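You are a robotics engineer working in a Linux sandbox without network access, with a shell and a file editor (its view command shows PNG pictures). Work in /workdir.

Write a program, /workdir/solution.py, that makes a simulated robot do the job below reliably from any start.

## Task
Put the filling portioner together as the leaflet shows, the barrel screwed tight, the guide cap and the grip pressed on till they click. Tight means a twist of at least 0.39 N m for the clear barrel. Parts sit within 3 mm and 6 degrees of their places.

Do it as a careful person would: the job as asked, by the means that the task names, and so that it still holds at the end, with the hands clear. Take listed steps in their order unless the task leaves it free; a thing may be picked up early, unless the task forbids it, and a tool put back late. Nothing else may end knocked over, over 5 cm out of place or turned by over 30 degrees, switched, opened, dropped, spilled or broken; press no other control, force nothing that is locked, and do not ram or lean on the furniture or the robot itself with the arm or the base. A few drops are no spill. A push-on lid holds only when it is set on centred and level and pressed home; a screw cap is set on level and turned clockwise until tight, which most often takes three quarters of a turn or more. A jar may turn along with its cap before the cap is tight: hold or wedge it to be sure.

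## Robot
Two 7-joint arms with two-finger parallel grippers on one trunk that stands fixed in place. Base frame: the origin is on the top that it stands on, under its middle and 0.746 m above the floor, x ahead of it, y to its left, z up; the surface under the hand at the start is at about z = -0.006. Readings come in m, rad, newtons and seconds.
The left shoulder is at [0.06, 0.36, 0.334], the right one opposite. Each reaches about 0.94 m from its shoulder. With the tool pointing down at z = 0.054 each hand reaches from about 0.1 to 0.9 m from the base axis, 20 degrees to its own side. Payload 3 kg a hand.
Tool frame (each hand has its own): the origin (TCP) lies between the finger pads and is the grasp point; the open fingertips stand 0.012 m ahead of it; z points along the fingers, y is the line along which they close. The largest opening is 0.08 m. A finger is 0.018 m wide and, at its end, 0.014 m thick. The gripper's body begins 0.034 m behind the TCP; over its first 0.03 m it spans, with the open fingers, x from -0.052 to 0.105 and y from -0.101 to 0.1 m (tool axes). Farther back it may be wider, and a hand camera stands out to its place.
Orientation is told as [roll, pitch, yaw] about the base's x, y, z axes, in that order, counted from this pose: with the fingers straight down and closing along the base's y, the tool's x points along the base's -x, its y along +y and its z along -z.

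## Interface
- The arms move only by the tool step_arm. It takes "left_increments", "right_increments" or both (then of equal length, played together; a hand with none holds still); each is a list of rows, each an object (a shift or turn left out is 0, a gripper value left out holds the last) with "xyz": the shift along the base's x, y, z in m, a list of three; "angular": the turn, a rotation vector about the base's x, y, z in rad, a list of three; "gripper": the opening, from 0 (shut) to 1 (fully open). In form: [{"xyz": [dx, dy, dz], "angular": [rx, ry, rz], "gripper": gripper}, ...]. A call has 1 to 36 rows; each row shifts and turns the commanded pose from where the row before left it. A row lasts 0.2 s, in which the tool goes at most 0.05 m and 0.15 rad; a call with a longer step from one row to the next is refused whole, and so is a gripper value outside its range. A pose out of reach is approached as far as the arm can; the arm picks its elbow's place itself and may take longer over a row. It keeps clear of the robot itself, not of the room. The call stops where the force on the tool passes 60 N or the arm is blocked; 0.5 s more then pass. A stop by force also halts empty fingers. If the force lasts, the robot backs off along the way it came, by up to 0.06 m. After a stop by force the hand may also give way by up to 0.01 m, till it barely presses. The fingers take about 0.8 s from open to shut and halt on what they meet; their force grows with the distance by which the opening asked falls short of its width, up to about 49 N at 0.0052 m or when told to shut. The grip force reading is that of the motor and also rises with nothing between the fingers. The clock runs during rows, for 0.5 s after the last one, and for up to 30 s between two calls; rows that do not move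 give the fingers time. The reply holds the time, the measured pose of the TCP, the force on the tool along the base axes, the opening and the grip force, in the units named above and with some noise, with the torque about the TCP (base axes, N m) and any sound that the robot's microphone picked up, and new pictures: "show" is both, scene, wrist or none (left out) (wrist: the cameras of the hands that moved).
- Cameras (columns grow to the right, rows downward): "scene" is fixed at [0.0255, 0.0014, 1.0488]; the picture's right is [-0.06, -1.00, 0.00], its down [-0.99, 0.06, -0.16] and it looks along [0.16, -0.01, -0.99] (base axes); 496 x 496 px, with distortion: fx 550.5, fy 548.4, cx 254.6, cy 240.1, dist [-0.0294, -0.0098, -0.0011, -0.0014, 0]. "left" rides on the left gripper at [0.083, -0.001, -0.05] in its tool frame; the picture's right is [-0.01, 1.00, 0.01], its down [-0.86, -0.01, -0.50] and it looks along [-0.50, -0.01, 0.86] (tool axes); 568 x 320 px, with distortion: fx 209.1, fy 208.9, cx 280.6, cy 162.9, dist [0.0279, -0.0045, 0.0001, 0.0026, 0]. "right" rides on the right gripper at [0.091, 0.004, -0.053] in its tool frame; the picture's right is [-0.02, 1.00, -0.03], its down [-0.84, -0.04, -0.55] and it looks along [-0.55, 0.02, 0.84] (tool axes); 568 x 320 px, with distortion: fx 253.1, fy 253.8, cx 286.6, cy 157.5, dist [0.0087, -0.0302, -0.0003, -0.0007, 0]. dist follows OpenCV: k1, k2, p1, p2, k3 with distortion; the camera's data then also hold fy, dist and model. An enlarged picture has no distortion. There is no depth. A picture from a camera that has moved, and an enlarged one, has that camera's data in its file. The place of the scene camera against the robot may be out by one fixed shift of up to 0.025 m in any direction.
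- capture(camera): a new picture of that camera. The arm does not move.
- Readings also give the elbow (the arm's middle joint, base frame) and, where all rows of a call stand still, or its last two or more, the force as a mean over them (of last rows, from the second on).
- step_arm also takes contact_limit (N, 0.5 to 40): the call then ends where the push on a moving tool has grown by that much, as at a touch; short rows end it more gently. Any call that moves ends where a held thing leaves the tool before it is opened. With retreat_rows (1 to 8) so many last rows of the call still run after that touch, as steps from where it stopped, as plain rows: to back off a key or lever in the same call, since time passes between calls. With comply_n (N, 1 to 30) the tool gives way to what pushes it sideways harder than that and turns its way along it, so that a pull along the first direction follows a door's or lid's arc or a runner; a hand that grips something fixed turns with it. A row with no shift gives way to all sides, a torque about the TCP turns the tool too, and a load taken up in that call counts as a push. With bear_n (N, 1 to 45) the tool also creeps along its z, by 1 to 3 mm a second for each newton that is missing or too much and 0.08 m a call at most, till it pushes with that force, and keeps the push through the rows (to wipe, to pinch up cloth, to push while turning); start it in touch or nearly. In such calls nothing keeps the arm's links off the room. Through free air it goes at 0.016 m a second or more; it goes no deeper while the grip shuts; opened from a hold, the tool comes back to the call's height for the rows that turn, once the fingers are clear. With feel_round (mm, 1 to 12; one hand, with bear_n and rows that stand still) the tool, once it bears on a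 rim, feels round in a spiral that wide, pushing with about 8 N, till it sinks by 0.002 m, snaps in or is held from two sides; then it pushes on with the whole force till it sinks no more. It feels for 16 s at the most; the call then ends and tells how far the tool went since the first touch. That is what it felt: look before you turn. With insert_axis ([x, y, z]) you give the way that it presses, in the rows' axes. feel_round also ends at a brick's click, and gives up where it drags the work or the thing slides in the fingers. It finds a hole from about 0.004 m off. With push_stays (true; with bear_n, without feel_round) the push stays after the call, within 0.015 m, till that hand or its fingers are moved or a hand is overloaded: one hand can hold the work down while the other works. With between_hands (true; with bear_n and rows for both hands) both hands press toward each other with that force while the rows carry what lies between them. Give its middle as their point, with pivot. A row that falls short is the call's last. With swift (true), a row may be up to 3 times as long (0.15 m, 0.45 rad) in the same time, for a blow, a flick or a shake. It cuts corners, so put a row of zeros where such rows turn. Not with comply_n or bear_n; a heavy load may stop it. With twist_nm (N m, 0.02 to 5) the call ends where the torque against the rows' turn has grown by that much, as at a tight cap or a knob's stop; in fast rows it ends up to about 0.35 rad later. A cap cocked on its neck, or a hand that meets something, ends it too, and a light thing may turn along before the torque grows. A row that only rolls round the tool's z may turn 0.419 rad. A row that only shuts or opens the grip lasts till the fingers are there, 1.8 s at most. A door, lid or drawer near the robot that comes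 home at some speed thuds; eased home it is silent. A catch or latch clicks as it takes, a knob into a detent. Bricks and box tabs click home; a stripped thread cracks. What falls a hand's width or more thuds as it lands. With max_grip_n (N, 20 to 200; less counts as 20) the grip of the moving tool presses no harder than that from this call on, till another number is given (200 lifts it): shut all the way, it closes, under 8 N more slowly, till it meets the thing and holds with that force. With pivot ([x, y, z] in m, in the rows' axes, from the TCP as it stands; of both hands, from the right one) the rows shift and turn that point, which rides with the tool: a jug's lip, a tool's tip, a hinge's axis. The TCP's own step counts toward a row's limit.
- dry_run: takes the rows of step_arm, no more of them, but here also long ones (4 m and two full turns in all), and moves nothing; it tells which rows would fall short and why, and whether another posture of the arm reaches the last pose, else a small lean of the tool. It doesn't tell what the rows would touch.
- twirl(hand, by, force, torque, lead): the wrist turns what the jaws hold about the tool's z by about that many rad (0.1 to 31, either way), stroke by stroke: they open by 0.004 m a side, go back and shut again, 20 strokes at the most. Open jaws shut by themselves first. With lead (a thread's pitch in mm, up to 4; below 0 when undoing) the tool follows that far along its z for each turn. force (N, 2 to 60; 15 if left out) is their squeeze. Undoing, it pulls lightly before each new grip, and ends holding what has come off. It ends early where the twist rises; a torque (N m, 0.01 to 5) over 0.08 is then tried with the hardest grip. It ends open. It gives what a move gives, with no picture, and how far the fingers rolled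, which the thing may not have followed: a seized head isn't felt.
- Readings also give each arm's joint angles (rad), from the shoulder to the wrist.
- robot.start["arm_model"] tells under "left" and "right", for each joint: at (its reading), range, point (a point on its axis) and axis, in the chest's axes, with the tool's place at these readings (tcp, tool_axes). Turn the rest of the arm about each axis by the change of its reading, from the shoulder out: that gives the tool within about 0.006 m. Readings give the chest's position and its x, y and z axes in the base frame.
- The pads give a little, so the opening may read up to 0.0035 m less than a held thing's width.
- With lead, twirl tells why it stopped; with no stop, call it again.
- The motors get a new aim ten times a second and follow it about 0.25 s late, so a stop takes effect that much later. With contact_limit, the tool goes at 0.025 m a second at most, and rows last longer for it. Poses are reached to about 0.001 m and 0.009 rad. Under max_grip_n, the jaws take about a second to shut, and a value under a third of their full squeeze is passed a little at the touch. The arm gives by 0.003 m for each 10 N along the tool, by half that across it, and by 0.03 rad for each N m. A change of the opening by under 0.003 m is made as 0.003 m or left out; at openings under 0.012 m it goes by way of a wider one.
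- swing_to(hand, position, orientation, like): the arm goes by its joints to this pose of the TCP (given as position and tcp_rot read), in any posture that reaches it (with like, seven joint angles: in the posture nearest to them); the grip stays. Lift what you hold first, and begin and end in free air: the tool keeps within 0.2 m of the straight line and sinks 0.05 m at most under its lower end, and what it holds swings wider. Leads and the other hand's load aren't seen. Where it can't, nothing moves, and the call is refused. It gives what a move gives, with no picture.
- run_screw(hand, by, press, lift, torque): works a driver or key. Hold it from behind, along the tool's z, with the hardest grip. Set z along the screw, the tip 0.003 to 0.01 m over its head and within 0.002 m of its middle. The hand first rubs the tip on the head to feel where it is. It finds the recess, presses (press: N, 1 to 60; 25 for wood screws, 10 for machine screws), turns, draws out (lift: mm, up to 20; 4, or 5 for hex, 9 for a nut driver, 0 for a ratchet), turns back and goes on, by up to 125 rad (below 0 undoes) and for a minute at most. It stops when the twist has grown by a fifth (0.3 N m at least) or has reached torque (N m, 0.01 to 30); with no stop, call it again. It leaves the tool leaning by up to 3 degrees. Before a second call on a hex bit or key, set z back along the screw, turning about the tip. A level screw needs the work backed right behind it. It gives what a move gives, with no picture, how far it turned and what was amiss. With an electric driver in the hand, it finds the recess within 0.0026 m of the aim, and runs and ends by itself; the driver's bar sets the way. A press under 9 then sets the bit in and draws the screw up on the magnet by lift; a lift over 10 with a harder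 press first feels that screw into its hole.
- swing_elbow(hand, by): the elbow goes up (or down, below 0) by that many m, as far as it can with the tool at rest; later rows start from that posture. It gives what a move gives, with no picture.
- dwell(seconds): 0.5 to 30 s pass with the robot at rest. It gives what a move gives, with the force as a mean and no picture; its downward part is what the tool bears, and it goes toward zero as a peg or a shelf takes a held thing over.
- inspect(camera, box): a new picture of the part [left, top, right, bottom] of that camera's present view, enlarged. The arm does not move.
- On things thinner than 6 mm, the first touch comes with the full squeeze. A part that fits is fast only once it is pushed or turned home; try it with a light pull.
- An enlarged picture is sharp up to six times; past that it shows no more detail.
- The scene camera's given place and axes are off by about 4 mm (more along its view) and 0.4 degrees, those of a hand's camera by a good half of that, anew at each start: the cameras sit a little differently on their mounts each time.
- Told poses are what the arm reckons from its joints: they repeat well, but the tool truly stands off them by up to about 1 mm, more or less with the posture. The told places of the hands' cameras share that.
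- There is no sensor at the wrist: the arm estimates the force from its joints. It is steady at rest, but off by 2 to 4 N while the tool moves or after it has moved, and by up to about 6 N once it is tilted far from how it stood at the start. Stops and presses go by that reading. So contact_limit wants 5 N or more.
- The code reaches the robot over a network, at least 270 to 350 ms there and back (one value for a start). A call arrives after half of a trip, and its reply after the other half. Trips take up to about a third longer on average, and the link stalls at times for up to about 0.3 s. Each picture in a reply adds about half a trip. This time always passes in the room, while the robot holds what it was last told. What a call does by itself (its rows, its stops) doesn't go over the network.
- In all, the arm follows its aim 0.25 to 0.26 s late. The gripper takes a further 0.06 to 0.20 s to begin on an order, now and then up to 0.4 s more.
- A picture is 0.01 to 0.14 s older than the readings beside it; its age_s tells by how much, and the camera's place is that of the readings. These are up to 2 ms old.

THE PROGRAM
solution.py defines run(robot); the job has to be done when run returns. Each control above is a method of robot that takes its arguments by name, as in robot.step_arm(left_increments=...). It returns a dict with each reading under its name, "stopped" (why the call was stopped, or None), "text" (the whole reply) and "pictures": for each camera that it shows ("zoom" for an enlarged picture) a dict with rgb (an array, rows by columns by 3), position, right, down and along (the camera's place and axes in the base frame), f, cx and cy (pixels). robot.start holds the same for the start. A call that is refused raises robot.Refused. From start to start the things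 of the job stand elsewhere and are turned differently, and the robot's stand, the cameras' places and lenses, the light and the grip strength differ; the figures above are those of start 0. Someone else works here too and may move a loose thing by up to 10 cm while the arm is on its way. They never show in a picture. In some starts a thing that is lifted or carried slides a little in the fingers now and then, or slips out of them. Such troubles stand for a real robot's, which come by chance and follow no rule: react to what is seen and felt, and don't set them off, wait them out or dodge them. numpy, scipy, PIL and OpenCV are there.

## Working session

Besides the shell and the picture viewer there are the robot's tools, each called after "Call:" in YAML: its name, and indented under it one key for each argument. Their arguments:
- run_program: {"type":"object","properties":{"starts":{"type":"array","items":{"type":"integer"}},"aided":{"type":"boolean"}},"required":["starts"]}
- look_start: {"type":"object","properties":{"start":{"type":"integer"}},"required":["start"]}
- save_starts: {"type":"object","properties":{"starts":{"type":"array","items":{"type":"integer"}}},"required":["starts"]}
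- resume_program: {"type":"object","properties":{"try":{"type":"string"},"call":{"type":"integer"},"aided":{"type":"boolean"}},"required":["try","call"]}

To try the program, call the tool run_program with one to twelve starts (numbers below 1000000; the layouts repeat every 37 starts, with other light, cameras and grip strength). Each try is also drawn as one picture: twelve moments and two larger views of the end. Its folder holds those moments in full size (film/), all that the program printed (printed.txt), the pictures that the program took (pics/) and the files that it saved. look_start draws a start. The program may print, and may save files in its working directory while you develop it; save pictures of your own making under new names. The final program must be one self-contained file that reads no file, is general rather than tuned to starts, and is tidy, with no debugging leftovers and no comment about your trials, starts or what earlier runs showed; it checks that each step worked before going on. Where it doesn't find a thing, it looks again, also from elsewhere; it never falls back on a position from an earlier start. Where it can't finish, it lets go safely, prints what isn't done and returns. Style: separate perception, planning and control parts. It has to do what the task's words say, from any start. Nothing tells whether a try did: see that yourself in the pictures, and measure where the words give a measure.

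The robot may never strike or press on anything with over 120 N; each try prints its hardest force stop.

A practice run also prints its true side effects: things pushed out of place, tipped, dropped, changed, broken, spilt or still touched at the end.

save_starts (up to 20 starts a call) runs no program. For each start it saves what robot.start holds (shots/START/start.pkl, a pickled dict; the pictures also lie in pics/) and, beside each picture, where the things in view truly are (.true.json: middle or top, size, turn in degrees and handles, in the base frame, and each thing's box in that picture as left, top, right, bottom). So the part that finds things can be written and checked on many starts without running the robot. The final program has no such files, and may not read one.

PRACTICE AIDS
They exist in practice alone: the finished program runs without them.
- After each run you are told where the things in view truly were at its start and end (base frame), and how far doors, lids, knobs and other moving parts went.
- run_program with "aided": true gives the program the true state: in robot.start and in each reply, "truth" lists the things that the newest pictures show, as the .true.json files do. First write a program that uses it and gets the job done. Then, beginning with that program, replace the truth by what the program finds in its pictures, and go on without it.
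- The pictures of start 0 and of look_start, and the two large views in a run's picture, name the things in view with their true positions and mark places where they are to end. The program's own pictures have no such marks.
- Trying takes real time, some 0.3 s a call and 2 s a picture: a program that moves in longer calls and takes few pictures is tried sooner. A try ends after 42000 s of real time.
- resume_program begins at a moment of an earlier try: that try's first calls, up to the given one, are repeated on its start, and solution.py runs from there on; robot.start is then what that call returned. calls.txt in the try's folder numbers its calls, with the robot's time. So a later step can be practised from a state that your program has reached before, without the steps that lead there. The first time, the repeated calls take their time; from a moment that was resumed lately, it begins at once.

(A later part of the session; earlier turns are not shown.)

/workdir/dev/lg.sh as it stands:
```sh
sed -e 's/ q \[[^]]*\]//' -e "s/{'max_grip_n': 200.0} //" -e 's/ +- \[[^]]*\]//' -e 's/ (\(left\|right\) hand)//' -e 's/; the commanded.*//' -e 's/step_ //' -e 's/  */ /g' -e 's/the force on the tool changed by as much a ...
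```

```bash
cd /workdir && cat src/40_kin.py src/60_rig.py dev/tail.py dev/build.py
```

```text
# ======================================================================================
# Planning: kinematics
# ======================================================================================

def spin(axis, angles):
    """Rotation matrices about one axis for many angles."""
    K = np.cross(np.eye(3), axis)
    angles = np.asarray(angles)[..., None, None]
    return np.eye(3) + np.sin(angles) * K + (1 - np.cos(angles)) * (K @ K)


def apply(R, v):
    return (R @ v[..., None])[..., 0]


def angle_about(axis, start, end):
    """The turn about an axis that takes one vector to another."""
    return np.arctan2(np.cross(start, end) @ axis, np.sum(start * end, -1) - (start @ axis) * (end @ axis))


def two_turns(outer, inner, start, end, branch):
    """Turns about two square axes (the inner one first) that take start to end; NaN where none does."""
    a, b = end @ outer, start @ inner
    rest = np.sum(end * end, -1) - a * a - b * b
    c = branch * np.sqrt(np.where(rest >= 0, rest, np.nan))
    via = a[:, None] * outer + b[:, None] * inner + c[:, None] * np.cross(outer, inner)
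    return angle_about(outer, via, end), angle_about(inner, start, via)


class Arm:
    """Forward and inverse kinematics of one arm, described as it stands with all joints at zero."""

    def __init__(self, model, chest):
        self.limits = np.array(model["range"])
        self.axes = unit(np.array(model["axis"]) @ chest.R.T)
        self.points = chest.outward(model["point"])
        tool = chest @ Pose(np.array(model["tcp"]), np.array(model["tool_axes"]).T)
        R, t = (x[0] for x in self.links(-np.array([model["at"]])))
        self.axes, self.points = apply(R, self.axes), apply(R, self.points) + t
        self.tool = Pose(t[6], R[6]) @ tool
        self.shoulder, self.elbow, self.wrist = self.points[[1, 3, 5]]

    def links(self, postures):
        """The turn and shift of each of the seven links, for many postures."""
        R, t = np.eye(3), np.zeros(3)
        turns, shifts = [], []
        for axis, point, angles in zip(self.axes, self.points, np.asarray(postures).T):
            joint = spin(axis, angles)
            R, t = R @ joint, t + apply(R, point - joint @ point)
            turns.append(R)
            shifts.append(t)
        return np.stack(turns, 1), np.stack(shifts, 1)

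    def pose(self, posture):
        R, t = self.links([posture])
        return Pose(t[0, 6], R[0, 6]) @ self.tool

    def slack(self, postures):
        """How far each joint is from the nearer end of its range."""
        return np.minimum(postures - self.limits[:, 0], self.limits[:, 1] - postures)

    def postures(self, pose, step=0.03):
        """All postures that reach a pose, sampled along the last joint."""
        last, wrist_branch, shoulder_branch = (
            g.ravel() for g in np.meshgrid(np.arange(*self.limits[6], step), [1, -1], [1, -1]))
        whole = pose @ self.tool.inverse()
        back = spin(self.axes[6], -last)
        R, t = whole.R @ back, whole.outward(self.points[6] - back @ self.points[6])
        seen_from_hand = apply(R.transpose(0, 2, 1), self.shoulder - t) - self.wrist
        upper, fore = self.elbow - self.shoulder, self.wrist - self.elbow
        cosine = ((np.sum(seen_from_hand ** 2, -1) - upper @ upper - fore @ fore)
                  / (2 * np.linalg.norm(upper) * np.linalg.norm(fore)))
        q = np.empty((len(last), 7))
        q[:, 3] = angle_about(self.axes[3], fore, upper) + np.arccos(np.where(abs(cosine) <= 1, cosine, np.nan))
        seen_from_forearm = spin(self.axes[3], -q[:, 3]) @ -upper - fore
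        q[:, 4], q[:, 5] = two_turns(self.axes[4], self.axes[5], seen_from_hand, seen_from_forearm, wrist_branch)
        for j in (5, 4, 3):
            R = R @ spin(self.axes[j], -q[:, j])
        along = np.broadcast_to(self.axes[2], (len(q), 3))
        q[:, 0], q[:, 1] = two_turns(self.axes[0], self.axes[1], along, R @ self.axes[2], shoulder_branch)
        R = spin(self.axes[1], -q[:, 1]) @ spin(self.axes[0], -q[:, 0]) @ R
        q[:, 2] = angle_about(self.axes[2], self.axes[1], R @ self.axes[1])
        q[:, 6] = last
        return q[np.all(self.slack(q) > 0.02, 1)]

    def follow(self, posture, poses):
        """The postures of the least joint motion through a row of poses; None if a joint runs out."""
        q, path = np.array(posture, float), []
        for pose in poses:
            for _ in range(8):
                R, t = (x[0] for x in self.links([q]))
                now = Pose(t[6], R[6]) @ self.tool
                miss = np.r_[pose.p - now.p, Rotation.from_matrix(pose.R @ now.R.T).as_rotvec()]
                if np.linalg.norm(miss) < 5e-4:
                    break
                axes = apply(R, self.axes)
                J = np.c_[np.cross(axes, now.p - apply(R, self.points) - t), axes].T
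                q = q + J.T @ np.linalg.solve(J @ J.T + 1e-5 * np.eye(6), miss)
            else:
                return None
            if self.slack(q).min() < 0.01:
                return None
            path.append(q)


# ======================================================================================
# Control
# ======================================================================================

class Trouble(Exception):
    """A step that didn't work out."""


class Rig:
    """The robot's controls and its latest readings."""

    GIVE = 0.3 * MM

    def __init__(self, robot):
        self.robot, self.readings, self.snaps = robot, robot.start, 0
        start = robot.start
        chest = Pose(np.array(start["chest position"]), np.array(start["chest axes"]).T)
        self.arms, self.lenses, self.mounts, self.aims = {}, {}, {}, {}
        self.camera_offsets = {hand: np.zeros(3) for hand in HANDS}
        for hand in HANDS:
            model = start["arm_model"][hand]
            self.arms[hand] = Arm(model, chest)
            self.aims[hand] = self.arms[hand].pose(model["at"])
            self.lenses[hand] = View.of(start["pictures"][hand])
            self.mounts[hand] = self.aims[hand].inverse() @ self.lenses[hand].camera

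    def pose(self, hand):
        R = Rotation.from_euler("xyz", self.readings[hand + "_tcp_rot"]).as_matrix() @ TOOL_DOWN
        return Pose(np.array(self.readings[hand + "_position"]), R)

    def posture(self, hand):
        return np.array(self.readings[hand + "_joint angles"])

    def gap(self, hand):
        return self.readings[hand + "_finger_gap"]

    def squeeze(self, hand):
        return self.readings[hand + "_gripper_force"]

    def push(self, hand):
        """The force with which the tool presses down."""
        return self.readings[hand + "_ft_force"][2]

    def twist(self, hand):
        """The torque that resists a clockwise turn of the tool."""
        return self.readings[hand + "_torque"][2]

    def _listen(self, reply):
        self.snaps += sum(line.startswith("heard") and "snap" in line for line in reply["text"].splitlines())
        return reply

    def _view(self, hand, picture):
        view = View.of(picture)
        tool = view.camera @ self.mounts[hand].inverse()
        return replace(view, camera=view.camera.shifted(tool.R @ self.camera_offsets[hand]), tool=tool, gap=self.gap(hand))

    def look(self, hand):
        return self._view(hand, self._listen(self.robot.capture(camera=hand))["pictures"][hand])

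    def look_closely(self, hand, points, margin):
        """An enlarged picture of some points with a margin (m) round them."""
        view = replace(self.lenses[hand], camera=self.pose(hand) @ self.mounts[hand])
        size = np.array(view.rgb.shape[1::-1])
        border = margin * view.f / np.linalg.norm(points - view.camera.p, axis=1).min()
        pixels = view.project(points).clip(0, size)
        half = np.minimum(np.maximum(np.ptp(pixels, 0) / 2 + border, 24), size / 2)
        middle = np.clip((pixels.min(0) + pixels.max(0)) / 2, half, size - half)
        box = [int(round(edge)) for edge in (*(middle - half), *(middle + half))]
        return self._view(hand, self._listen(self.robot.inspect(camera=hand, box=box))["pictures"]["zoom"])

    def _rows(self, hand, rows, **options):
        self.readings = self._listen(self.robot.step_arm(**{hand + "_increments": rows}, **options))

    def move(self, hand, pose, stride=0.025, swivel=0.12, **options):
        """Goes straight to a pose. True if the tool got there without a stop."""
        shift = pose.p - self.aims[hand].p
        rotation = Rotation.from_matrix(pose.R @ self.aims[hand].R.T).as_rotvec()
        count = int(np.clip(np.ceil(max(np.linalg.norm(shift) / stride, np.linalg.norm(rotation) / swivel)), 1, 36))
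        self._rows(hand, [{"xyz": (shift / count).tolist(), "angular": (rotation / count).tolist()}] * count, **options)
        reached = self.pose(hand)
        there = np.linalg.norm(reached.p - pose.p) < 2 * MM and np.trace(reached.R.T @ pose.R) > 2.999
        if self.readings["stopped"] or "out of reach" in self.readings["text"]:
            self.aims[hand] = reached
            return there and not self.readings["stopped"]
        if "bear_n" in options:
            self.aims[hand] = pose.shifted((reached.p[2] - pose.p[2] - self.GIVE * self.push(hand)) * UP)
            return True
        self.aims[hand] = pose if there or self.push(hand) > 8 else reached
        return there

    def ease(self, hand):
        """Takes the push off the tool and leaves its twist."""
        self.move(hand, self.aims[hand].shifted(self.GIVE * self.push(hand) * UP), stride=3 * MM)

    def wait(self):
        self.readings = self._listen(self.robot.dwell(seconds=1.0))

    def set_gap(self, hand, gap, squeeze=200.0):
        self._rows(hand, [{"gripper": float(np.clip(gap / 0.08, 0, 1))}], max_grip_n=squeeze)

    def swing(self, hand, start, end):
        """Goes along the straight way in joint space, in pieces that swing_to takes as they are."""
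        arm = self.arms[hand]
        track = np.array([arm.pose(posture).p for posture in np.linspace(start, end, 9)])
        plain = (np.linalg.norm(track - np.linspace(track[0], track[-1], 9), axis=1).max() < 0.15
                 and track[:, 2].min() > min(track[0, 2], track[-1, 2]) - 0.03)
        if plain and self._swing_to(hand, end):
            return
        if abs(end - start).max() > 0.25:
            self.swing(hand, start, (start + end) / 2)
            self.swing(hand, (start + end) / 2, end)
        elif not self.move(hand, arm.pose(end)):
            raise Trouble(f"the {hand} arm can't go on its way")

    def _swing_to(self, hand, posture):
        pose = self.arms[hand].pose(posture)
        angles = Rotation.from_matrix(pose.R @ TOOL_DOWN).as_euler("xyz")
        try:
            self.readings = self._listen(self.robot.swing_to(
                hand=hand, position=pose.p.tolist(), orientation=angles.tolist(), like=posture.tolist()))
        except self.robot.Refused:
            return False
        self.aims[hand] = self.pose(hand) if self.readings["stopped"] else pose
        if self.readings["stopped"]:
            raise Trouble(f"the {hand} arm stopped on its way")
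        return True


import pickle, time, traceback, os
from PIL import Image
np.set_printoptions(precision=2,suppress=True,linewidth=220)
_L=open('log.txt','w'); _N=[0,0]; _T={}
def _overlay(view,bodies,screens):
    im=np.ascontiguousarray(view.rgb).copy()
    for b,(pts,n,w) in zip(bodies,visible_edges(view,bodies,screens)):
        for (u,v),ww in zip(view.project(b.outward(pts)),w): cv2.circle(im,(int(round(u)),int(round(v))),1,(255,255,0) if ww==1 else (0,255,255),-1)
    return im
def _plain(x):
    if isinstance(x,Shape): return ('$shape',x.name)
    if isinstance(x,(Pose,Body,View,Station,World,Surroundings,Arm,Fit,Step)): return ('$obj',type(x).__name__,_plain({k:v for k,v in x.__dict__.items() if k!='field'}))
    if isinstance(x,dict): return ('$dict',[(_plain(k),_plain(v)) for k,v in x.items()])
    if isinstance(x,(list,set)): return ('$seq',type(x).__name__,[_plain(v) for v in x])
    return x
exec(open('/workdir/dev/unplain.py').read())
def LOG(*a): print('  #',*a,file=_L,flush=True)
def _logfit(n,fit,views,found,screens):
    v=views[-1]; name='m%03d_%s'%(_N[0],n.replace(' ','_'))
    Image.fromarray(_overlay(v,found,screens)).save(name+'.jpg',quality=90)
    pickle.dump(_plain([v,found,list(screens),dict(_T)]),open(name+'.pkl','wb'))
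    b=found[-1]; t=_T.get(b.shape.name)
    LOG('measure',n,fit.values[:4]*1000,'tilt %.0f'%np.degrees(angle_between(b.axis,UP)),'sup %.2f scale %.4f'%(fit.support,b.scale),'bottom %.1f'%(b.bottom*1000),'ERR',(b.middle-t['centre'])*1000 if t else '',t.get('tilt') if t else '')
def _after(owner,name,note):
    f=owner[name] if isinstance(owner,dict) else getattr(owner,name)
    def g(*a,**k):
        r=f(*a,**k); note(r,*a,**k); return r
    g.__name__=name
    owner.__setitem__(name,g) if isinstance(owner,dict) else setattr(owner,name,g)
import sys
def _who():
    n=[f.name for f in traceback.extract_stack()]
    return 'seat' if 'check_seat' in n else 'stack' if 'measure_stack' in n else 'guess' if 'identify' in n else 'loose'
_after(globals(),'locate',lambda r,bodies,views,reach,lift,growth,load=None,screens=(),sway=0:_who()=='guess' or _logfit(_who()+' '+bodies[-1].shape.name,r[1],views,r[0],[*screens]+([load.moved(views[-1].tool)] if load else [])))
_after(globals(),'locate_load',lambda r,load,views:_logfit('held '+load.shape.name,r[1],views,[r[0].moved(views[-1].tool)],[]))
_after(globals(),'camera_offset',lambda r,views:LOG('calib',r.values*1000,'sup %.2f'%r.support))
_after(Job,'lower',lambda r,*a:LOG('LOWER %.1f'%(r*1000)))
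def _survey(r,w,O):
    LOG('SURVEY',r,len(O),*['%s %.2f t%.0f e%.0f;'%(b.shape.name.split()[-1],likeness(b,O),np.degrees(angle_between(b.axis,UP)),1000*np.linalg.norm(b.middle-_T[b.shape.name]['centre']) if b.shape.name in _T else -1) for b in w.bodies])
_after(World,'take_in',_survey)
def _init(s,*a):
    Exception.__init__(s,*a); LOG('TROUBLE',_N[0],*a,[f.name for f in traceback.extract_stack()][-5:-1]); print('T',_N[0],*a)
Trouble.__init__=_init
def MARK(job):
    if _N[1]==_N[0]: return
    _N[1]=_N[0]; LOG('MARK',_N[0],[b.shape.name for b in job.world.stack[-1:]],'level %.1f scale %.4f cpu %.0f'%(job.world.level*1000,job.world.scale,time.process_time()))
    for b in job.world.stack[-1:]:
        for n in {b.shape.name,'portioner stand'}:
            if n in _T: LOG('TRUTH',n,[v for k,v in _T[n].items() if k not in('name','box','size')])
    rig={k:v for k,v in job.rig.__dict__.items() if k not in('robot','readings')}
    pickle.dump(_plain([rig,{k:v for k,v in job.__dict__.items() if k not in('rig','planner')},{k:v for k,v in job.rig.readings.items() if k!='pictures'}]),open('state%d.pkl'%_N[0],'wb'))
class Spy:
    def __init__(s,robot): s.r=robot; s.start=robot.start; s.Refused=robot.Refused; s.note(robot.start)
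    def note(s,r):
        for t in r.get('truth') or []:
            o=_T.get(t['name'])
            if o and 'basket' not in t['name'] and abs(o['centre'][2]-t['centre'][2])<.03 and np.linalg.norm(np.subtract(o['centre'],t['centre'])[:2])>.004 and t['centre'][2]<.07: LOG('MOVED',t['name'],o['centre'],t['centre'],t.get('tilt'))
            _T[t['name']]=t
    def __getattr__(s,name):
        def call(**k):
            h=k.get('hand') or k.get('camera') or ('left' if 'left_increments' in k else 'right')
            try: r=getattr(s.r,name)(**k)
            except s.r.Refused as e:
                print(_N[0],name,h,'REFUSED',str(e)[:90],file=_L,flush=True); raise
            _N[0]+=1; s.note(r)
            if name=='capture': pickle.dump({**r['pictures'][h],'truth':dict(_T)},open('c%03d_%s.pkl'%(_N[0],h),'wb'))
            if h+'_position' in r:
                ex=[l[:150] for l in r['text'].split('\n') if l and not l.startswith(('left_','right_','chest','t:','head pan','hardest press','stops so far','stopped')) and 'joints allow' not in l]
                o={a:b for a,b in k.items() if a not in('hand','position','orientation','like','left_increments','right_increments')}
                if name=='swing_to': o='dq %.2f'%abs(np.array(r[h+'_joint angles'])-k['like']).max()
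                print(_N[0],name[:5],h[0],r['t'],o or '',np.array(r[h+'_position'])*1000,np.array(r[h+'_tcp_rot']),'F',r[h+'_ft_force'],'T',r[h+'_torque'][2],'gap %.1f'%(r[h+'_finger_gap']*1000),r[h+'_gripper_force'],'q',np.round(r[h+'_joint angles'],1),*ex,(r['stopped'] or '')[:130],file=_L,flush=True)
            return r
        return call
_run=run; _persist=Job.persist
def _p(job,action,step):
    job.task=[(a.__name__,s) for a,s,_ in job.tasks()].index((action.__name__,step)); MARK(job); return _persist(job,action,step)
Job.persist=_p
def WORK(job):
    for a,s,_ in list(job.tasks())[job.task:]: job.persist(a,s)
def run(robot):
    spy=Spy(robot)
    try:
        if RESUME:
            rig,rest,readings=_unplain(pickle.load(open('/workdir/runs/%s/state%d.pkl'%RESUME,'rb'))); _N[0]=RESUME[1]
            job=Job.__new__(Job); job.rig=Rig.__new__(Rig); job.rig.__dict__.update(rig,robot=spy,readings=readings); job.__dict__.update(rest); job.planner=Planner(job.rig.arms)
            (EXPERIMENT or WORK)(job)
        elif EXPERIMENT: EXPERIMENT(Job(spy))
        else: _run(spy)
        LOG('END cpu %.0f'%time.process_time())
    except Exception as e:
        LOG(traceback.format_exc()); print('EXC',repr(e))
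_after(Job,'survey',lambda r,job:MARK(job))
# usage: build.py [-r RUN CALL] [-e file]
import sys,glob
a=sys.argv[1:]; s=''.join(open(f).read() for f in sorted(glob.glob('/workdir/src/*.py')))
s+='\nRESUME=%r\nEXPERIMENT=None\n'%((a[a.index('-r')+1],int(a[a.index('-r')+2])) if '-r' in a else None,)
s+=open('/workdir/dev/tail.py').read()
if '-e' in a: s+=open(a[a.index('-e')+1]).read()
compile(s,'s','exec'); open('/workdir/solution.py','w').write(s)
```

```bash
cd /workdir && cat dev/t_plan.py dev/lib.py dev/unplain.py dev/ed.py dev/rg.sh; ls runs/027_start25 | head -60
```

```text
exec(open('/workdir/dev/lib.py').read())
SH={s.name:s for s in (STAND,*PARTS)}
exec(open('/workdir/dev/unplain.py').read())
import os
def state(f):
    rig,rest,rd=_unplain(pickle.load(open(f,'rb'))); w=World(); w.__dict__.update(rest['world'].__dict__); return w,Planner(rig['arms'])
def load(s):
    if not os.path.exists(f'data/world{s}.pkl'):
        return state(min((f for f in glob.glob(f'runs/02[37]_start{s}/state*.pkl') if int(f.split('state')[1][:-4])>20),key=lambda f:int(f.split('state')[1][:-4])))
    B,S=pickle.load(open(f'data/world{s}.pkl','rb')); w=World(); w.surroundings.__dict__.update(S)
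    w.loose={SH[n]:Body(SH[n],Pose(p,R),sc) for n,(p,R,sc) in B.items()}; w.scale=w.loose[CAP].scale
    w.stack=[replace(w.loose.pop(STAND),scale=w.scale)]
    d=pickle.load(open(f'shots/{s}/start.pkl','rb')); chest=Pose(np.array(d['chest position']),np.array(d['chest axes']).T)
    A={h:Arm(d['arm_model'][h],chest) for h in HANDS}
    M={h:A[h].pose(d['arm_model'][h]['at']).inverse()@View.of(d['pictures'][h]).camera for h in HANDS}
    return w,Planner(A)
def lean(st): return np.arcsin(st.poses[0].R[2,0])
if __name__=='__main__':
  for s in sys.argv[1:] or range(37):
    w,P=load(s); t0=time.time(); out=[]; tr=0
    for step in STEPS:
        o=step.shape.name.split()[-1][:3]+':'
        for k in range(4):
            b=w.loose[step.shape]; T=P.next_transfer(w,step,b)
            if T is None: o+='NONE'+str(b.middle[:2]); break
            h=T.pick.hand
            t1=time.time()
            r1=plan_route(P.space(w,h,0.08),PARKED,T.pick.posture)
            r2=plan_route(P.space(w,h,0.05,b.moved(T.pick.poses[0].inverse()),without=step.shape),T.pick.posture,T.place.posture)
            tr+=time.time()-t1
            o+=h[0].upper()+('%.1f,%.1f'%(lean(T.pick),lean(T.place)) if abs(lean(T.pick))+abs(lean(T.place))>0.01 else '')+('(%.1f)'%T.cost if T.cost>1 else '')
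            o+=''.join('!NOROUTE' if r is None else '+'*(len(r)-1) for r in (r1,r2))
            w.loose[step.shape]=T.target
            if T.seated: break
        del w.loose[step.shape]; w.stack.append(w.seat(step))
        if step.shape is BARREL:
            st,stroke=P.twisting(w,step); o+=' scr%.1f'%stroke+('(%.1f)'%st.cost if st else '')
        if step.shape in (CAP,GRIP) and P.pressing(w,0.016) is None: o+=' NOPRESS'
        out.append(o)
    print(s,'%.0fs/%.0f'%(time.time()-t0,tr),*out,flush=True)
import glob,pickle,json,time,sys
for _f in sorted(glob.glob('/workdir/src/*.py')): exec(compile(open(_f).read(),_f,'exec'))
from PIL import Image
np.set_printoptions(precision=3,suppress=True,linewidth=200)
def loadview(f):
    p=pickle.load(open(f,'rb')); v=View.of(p)
    if 'tcp' in p: v=replace(v,tool=Pose(p['tcp'],p['R']),gap=p['gap'])
    return v,p
def overlay(view,bodies,screens=(),k=2,crop=True,size=None):
    im=cv2.resize(np.ascontiguousarray(view.rgb),None,fx=k,fy=k,interpolation=cv2.INTER_CUBIC); al=[]
    for b,(pts,n,w) in zip(bodies,visible_edges(view,bodies,screens)):
        uv=(view.project(b.outward(pts))+0.5)*k-0.5; al.append(uv)
        for (u,v),ww in zip(uv,w): cv2.circle(im,(int(round(u)),int(round(v))),1,(255,255,0) if ww==1 else (0,255,255),-1)
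    al=np.concatenate(al)
    if crop and len(al):
        c=(al.min(0)+al.max(0))/2; r=(al.max(0)-al.min(0)).max()/2+10
        im=cv2.getRectSubPix(im,(int(2*r),int(2*r)),tuple(float(round(x)) for x in c))
    if size: im=cv2.resize(im,(size,size),interpolation=cv2.INTER_AREA)
    return im
def sheet(ims,cols,out='/workdir/tmp/a.png'):
    h=max(i.shape[0] for i in ims);w=max(i.shape[1] for i in ims);rows=-(-len(ims)//cols)
    G=np.zeros((rows*h,cols*w,3),np.uint8)
    for k,i in enumerate(ims): G[k//cols*h:k//cols*h+i.shape[0],k%cols*w:k%cols*w+i.shape[1]]=i
    Image.fromarray(G).save(out)
DEBUG=[]
RUNS=[f'/workdir/runs/007_start{s}' for s in range(12)]+[f'/workdir/runs/016_start{s}' for s in (13,14,17,19,24,31,32,35)]
def survey(r): return [loadview(f'{r}/v_{h}{k}.pkl')[0] for h in HANDS for k in range(5)], json.load(open(r+'/truth.json'))
def tname(s): return 'portioner stand' if s is STAND else s.name
def _unplain(x):
    if isinstance(x,tuple) and x and isinstance(x[0],str) and x[0][0]=='$':
        if x[0]=='$shape': return [s for s in (STAND,*PARTS) if s.name==x[1]][0]
        if x[0]=='$dict': return {_unplain(k):_unplain(v) for k,v in x[1]}
        if x[0]=='$seq': return {'list':list,'set':set}[x[1]](_unplain(v) for v in x[2])
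        o=object.__new__(globals()[x[1]]); o.__dict__.update(_unplain(x[2]))
        if x[1]=='Surroundings': o.field=o._distance_field()
        return o
    return x
def sub(f,*pairs):
    import glob; f=glob.glob('/workdir/src/%s*'%f)[0] if isinstance(f,int) or f=='00' else f
    s=open(f).read()
    for a,b in zip(pairs[::2],pairs[1::2]):
        if isinstance(a,tuple):
            assert s.count(a[0])==1,(a[0],s.count(a[0])); i=s.index(a[0]); j=s.index(a[1],i+1) if a[1] else len(s); s=s[:i]+b+s[j:]
        else:
            assert s.count(a)==1,(a,s.count(a)); s=s.replace(a,b)
    open(f,'w').write(s)
# usage: rg.sh RUN FROM TO
awk -v a=$2 -v b=$3 '/^[0-9]/{n=$1} n>=a&&n<=b' runs/$1/log.txt | grep -v basket | sh dev/lg.sh | sed -e "s/{'contact_limit': \([0-9]*\)}/c\1/" -e "s/{'max_grip_n': 20.0}//" -e "s/'bear_n': /b/" -e "s/, 'twist_nm': /t/" -e 's/, /,/g' | cut -c1-${4:-170}
c008_left.pkl
c010_left.pkl
c012_left.pkl
c015_left.pkl
c017_left.pkl
c022_right.pkl
c024_right.pkl
c028_right.pkl
c031_right.pkl
c033_right.pkl
c065_right.pkl
c067_right.pkl
c069_right.pkl
c071_right.pkl
c073_right.pkl
c076_left.pkl
c078_left.pkl
c080_left.pkl
c082_left.pkl
c084_left.pkl
c094_left.pkl
c096_left.pkl
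c098_left.pkl
c100_left.pkl
c102_left.pkl
c105_right.pkl
c107_right.pkl
c109_right.pkl
c111_right.pkl
c113_right.pkl
c123_left.pkl
c125_left.pkl
c127_left.pkl
c129_left.pkl
c131_left.pkl
c134_right.pkl
c136_right.pkl
c138_right.pkl
c140_right.pkl
c142_right.pkl
calls.txt
film
film.png
log.txt
m037_loose_steel_nozzle.jpg
m037_loose_steel_nozzle.pkl
m039_loose_steel_nozzle.jpg
m039_loose_steel_nozzle.pkl
m044_held_steel_nozzle.jpg
m044_held_steel_nozzle.pkl
m045_stack_stand.jpg
m045_stack_stand.pkl
m047_held_steel_nozzle.jpg
m047_held_steel_nozzle.pkl
m048_stack_stand.jpg
m048_stack_stand.pkl
m053_seat_steel_nozzle.jpg
m053_seat_steel_nozzle.pkl
m056_loose_red_valve.jpg
m056_loose_red_valve.pkl
```

View /workdir/start0/pics/000_scene.png

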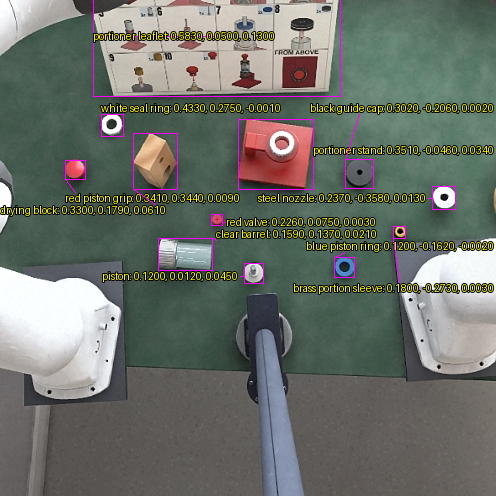

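```bash
cd /workdir && for r in runs/02[37]_start*; do grep -B2 -A3 "left the tool" $r/log.txt | grep -v "^  #" | sh dev/lg.sh | cut -c1-150 | sed "s/^/$(basename $r | cut -c10-) /"; done | head -80; grep -n "errors" src/*.py
```

```text
16 191 l 409.1 [ 99.3 -113. 86.7] [-0. -0. 1.57] F [0.1, 1.6, 1.8] T 0.08 gap 9.6 67.1 
16 192 l 410.8 [ 100. -113.3 173.6] [-0. 0. 1.57] F [1.4, -1.4, 0.0] T -0.08 gap 0.0 46.7 stopped in row 5: the held thing left the tool
16 193 dwell r 412.6 {'seconds': 1.0} [ 382. -360. 695.5] [ 0. -0.04 -0. ] F [-1.4, 0.1, -1.4] T -0.1 gap 64.3 0.0 
16 194 swing l 414.6 dq 0.02 [ 386.2 -130.5 268.2] [-0.17 0.14 2.49] F [0.7, 1.7, 2.3] T -0.02 gap 0.0 46.7 
20 118 l 221.1 [ 382.1 -181.4 168.2] [ 0. 0. -0.53] F [-1.1, 0.6, 1.2] T 0.05 gap 0.8 0.0 stopped in row 4: the held thing left the tool
21 206 l 435.0 {'max_grip_n': 20.0} [ 95.5 -101.9 9. ] [-0. -0.2 2.88] F [2.3, -0.8, -0.5] T -0.05 gap 37.4 17.7 
21 207 l 436.9 [ 116. -107.6 111.8] [-0. -0.2 2.88] F [1.3, -1.3, -2.8] T -0.11 gap 37.1 16.9 
21 208 swing l 439.4 dq 0.05 [ 311.7 -243. 360.4] [ 0.35 -0.07 -2.6 ] F [0.5, -1.6, -2.3] T -0.14 gap 24.9 0.0 heard: thud stopped: the held thing left t
21 209 dwell r 441.4 {'seconds': 1.0} [ 382.7 -360. 695.4] [ 0. -0.04 0. ] F [1.3, 0.0, 0.7] T 0.19 gap 58.6 0.1 
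21 210 swing l 444.2 dq 0.01 [327. 378.4 415.9] [-0. 0.46 0. ] F [3.8, 0.7, -3.0] T -0.06 gap 0.0 38.6 
28 61 r 127.7 {'max_grip_n': 20.0} [238.8 336.7 15.7] [-0. -0.2 2.09] F [-0.2, -1.1, 0.7] T -0.16 gap 17.9 18.8 
28 62 r 129.3 [245. 326.6 74.6] [-0. -0.2 2.09] F [-1.4, 1.6, 0.8] T -0.14 gap 0.0 30.8 stopped in row 3: the held thing left the tool
28 63 dwell r 131.1 {'seconds': 1.0} [244.7 326.3 74.4] [-0. -0.2 2.09] F [-1.4, 1.6, 0.5] T -0.12 gap 0.0 32.3 
28 64 swing r 133.2 dq 0.02 [480.8 89. 228.7] [-0.05 0.15 1.44] F [0.1, -0.7, 0.1] T -0.05 gap 0.0 31.3 
30 230 l 464.1 [ 111.1 -173. 91.5] [ 0. -0.2 -2.88] F [-1.1, 0.1, 1.7] T 0.11 gap 10.3 34.0 
30 231 l 465.9 [ 131.7 -166.8 193.6] [ 0. -0.2 -2.88] F [0.5, -0.8, -2.3] T -0.05 gap 10.3 34.2 
30 232 swing l 467.6 dq 0.67 [ 183.5 -162.5 237.3] [ 0.02 -0.19 -3.13] F [-0.7, -1.0, 1.4] T -0.19 gap 0.0 26.3 heard: thud stopped: the held thing left 
30 233 dwell r 469.3 {'seconds': 1.0} [ 382.4 -359.4 695.6] [ 0. -0.04 0. ] F [0.8, 1.5, 0.3] T -0.05 gap 67.7 0.1 
30 234 swing l 473.0 dq 0.01 [323.9 379.2 408.7] [0. 0.52 0. ] F [0.4, -2.5, 1.8] T -0.22 gap 0.0 25.7 
33 106 r 184.9 [376.6 163.1 26.3] [ 0.22 -0. 0.85] F [1.4, 1.6, -0.5] T 0.12 gap 47.5 66.7 
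33 107 r 186.3 [388. 152.8 96.2] [ 0.22 -0.01 0.85] F [1.1, 2.2, -1.4] T -0.19 gap 8.8 0.1 stopped in row 4: the held thing left the tool
33 108 dwell r 188.1 {'seconds': 1.0} [387.9 152.7 96. ] [ 0.22 -0.01 0.85] F [-0.3, 2.5, -1.5] T -0.19 gap 0.0 44.5 
33 109 swing r 190.4 dq 0.01 [ 456.2 -173.9 319.5] [0.04 0.34 0.36] F [0.4, 1.8, -1.2] T -0.05 gap 0.0 44.2 
src/20_see.py:72:    """Fitted values, their standard errors, and the share of the outline found in the worst picture."""
src/20_see.py:74:    errors: np.ndarray
```

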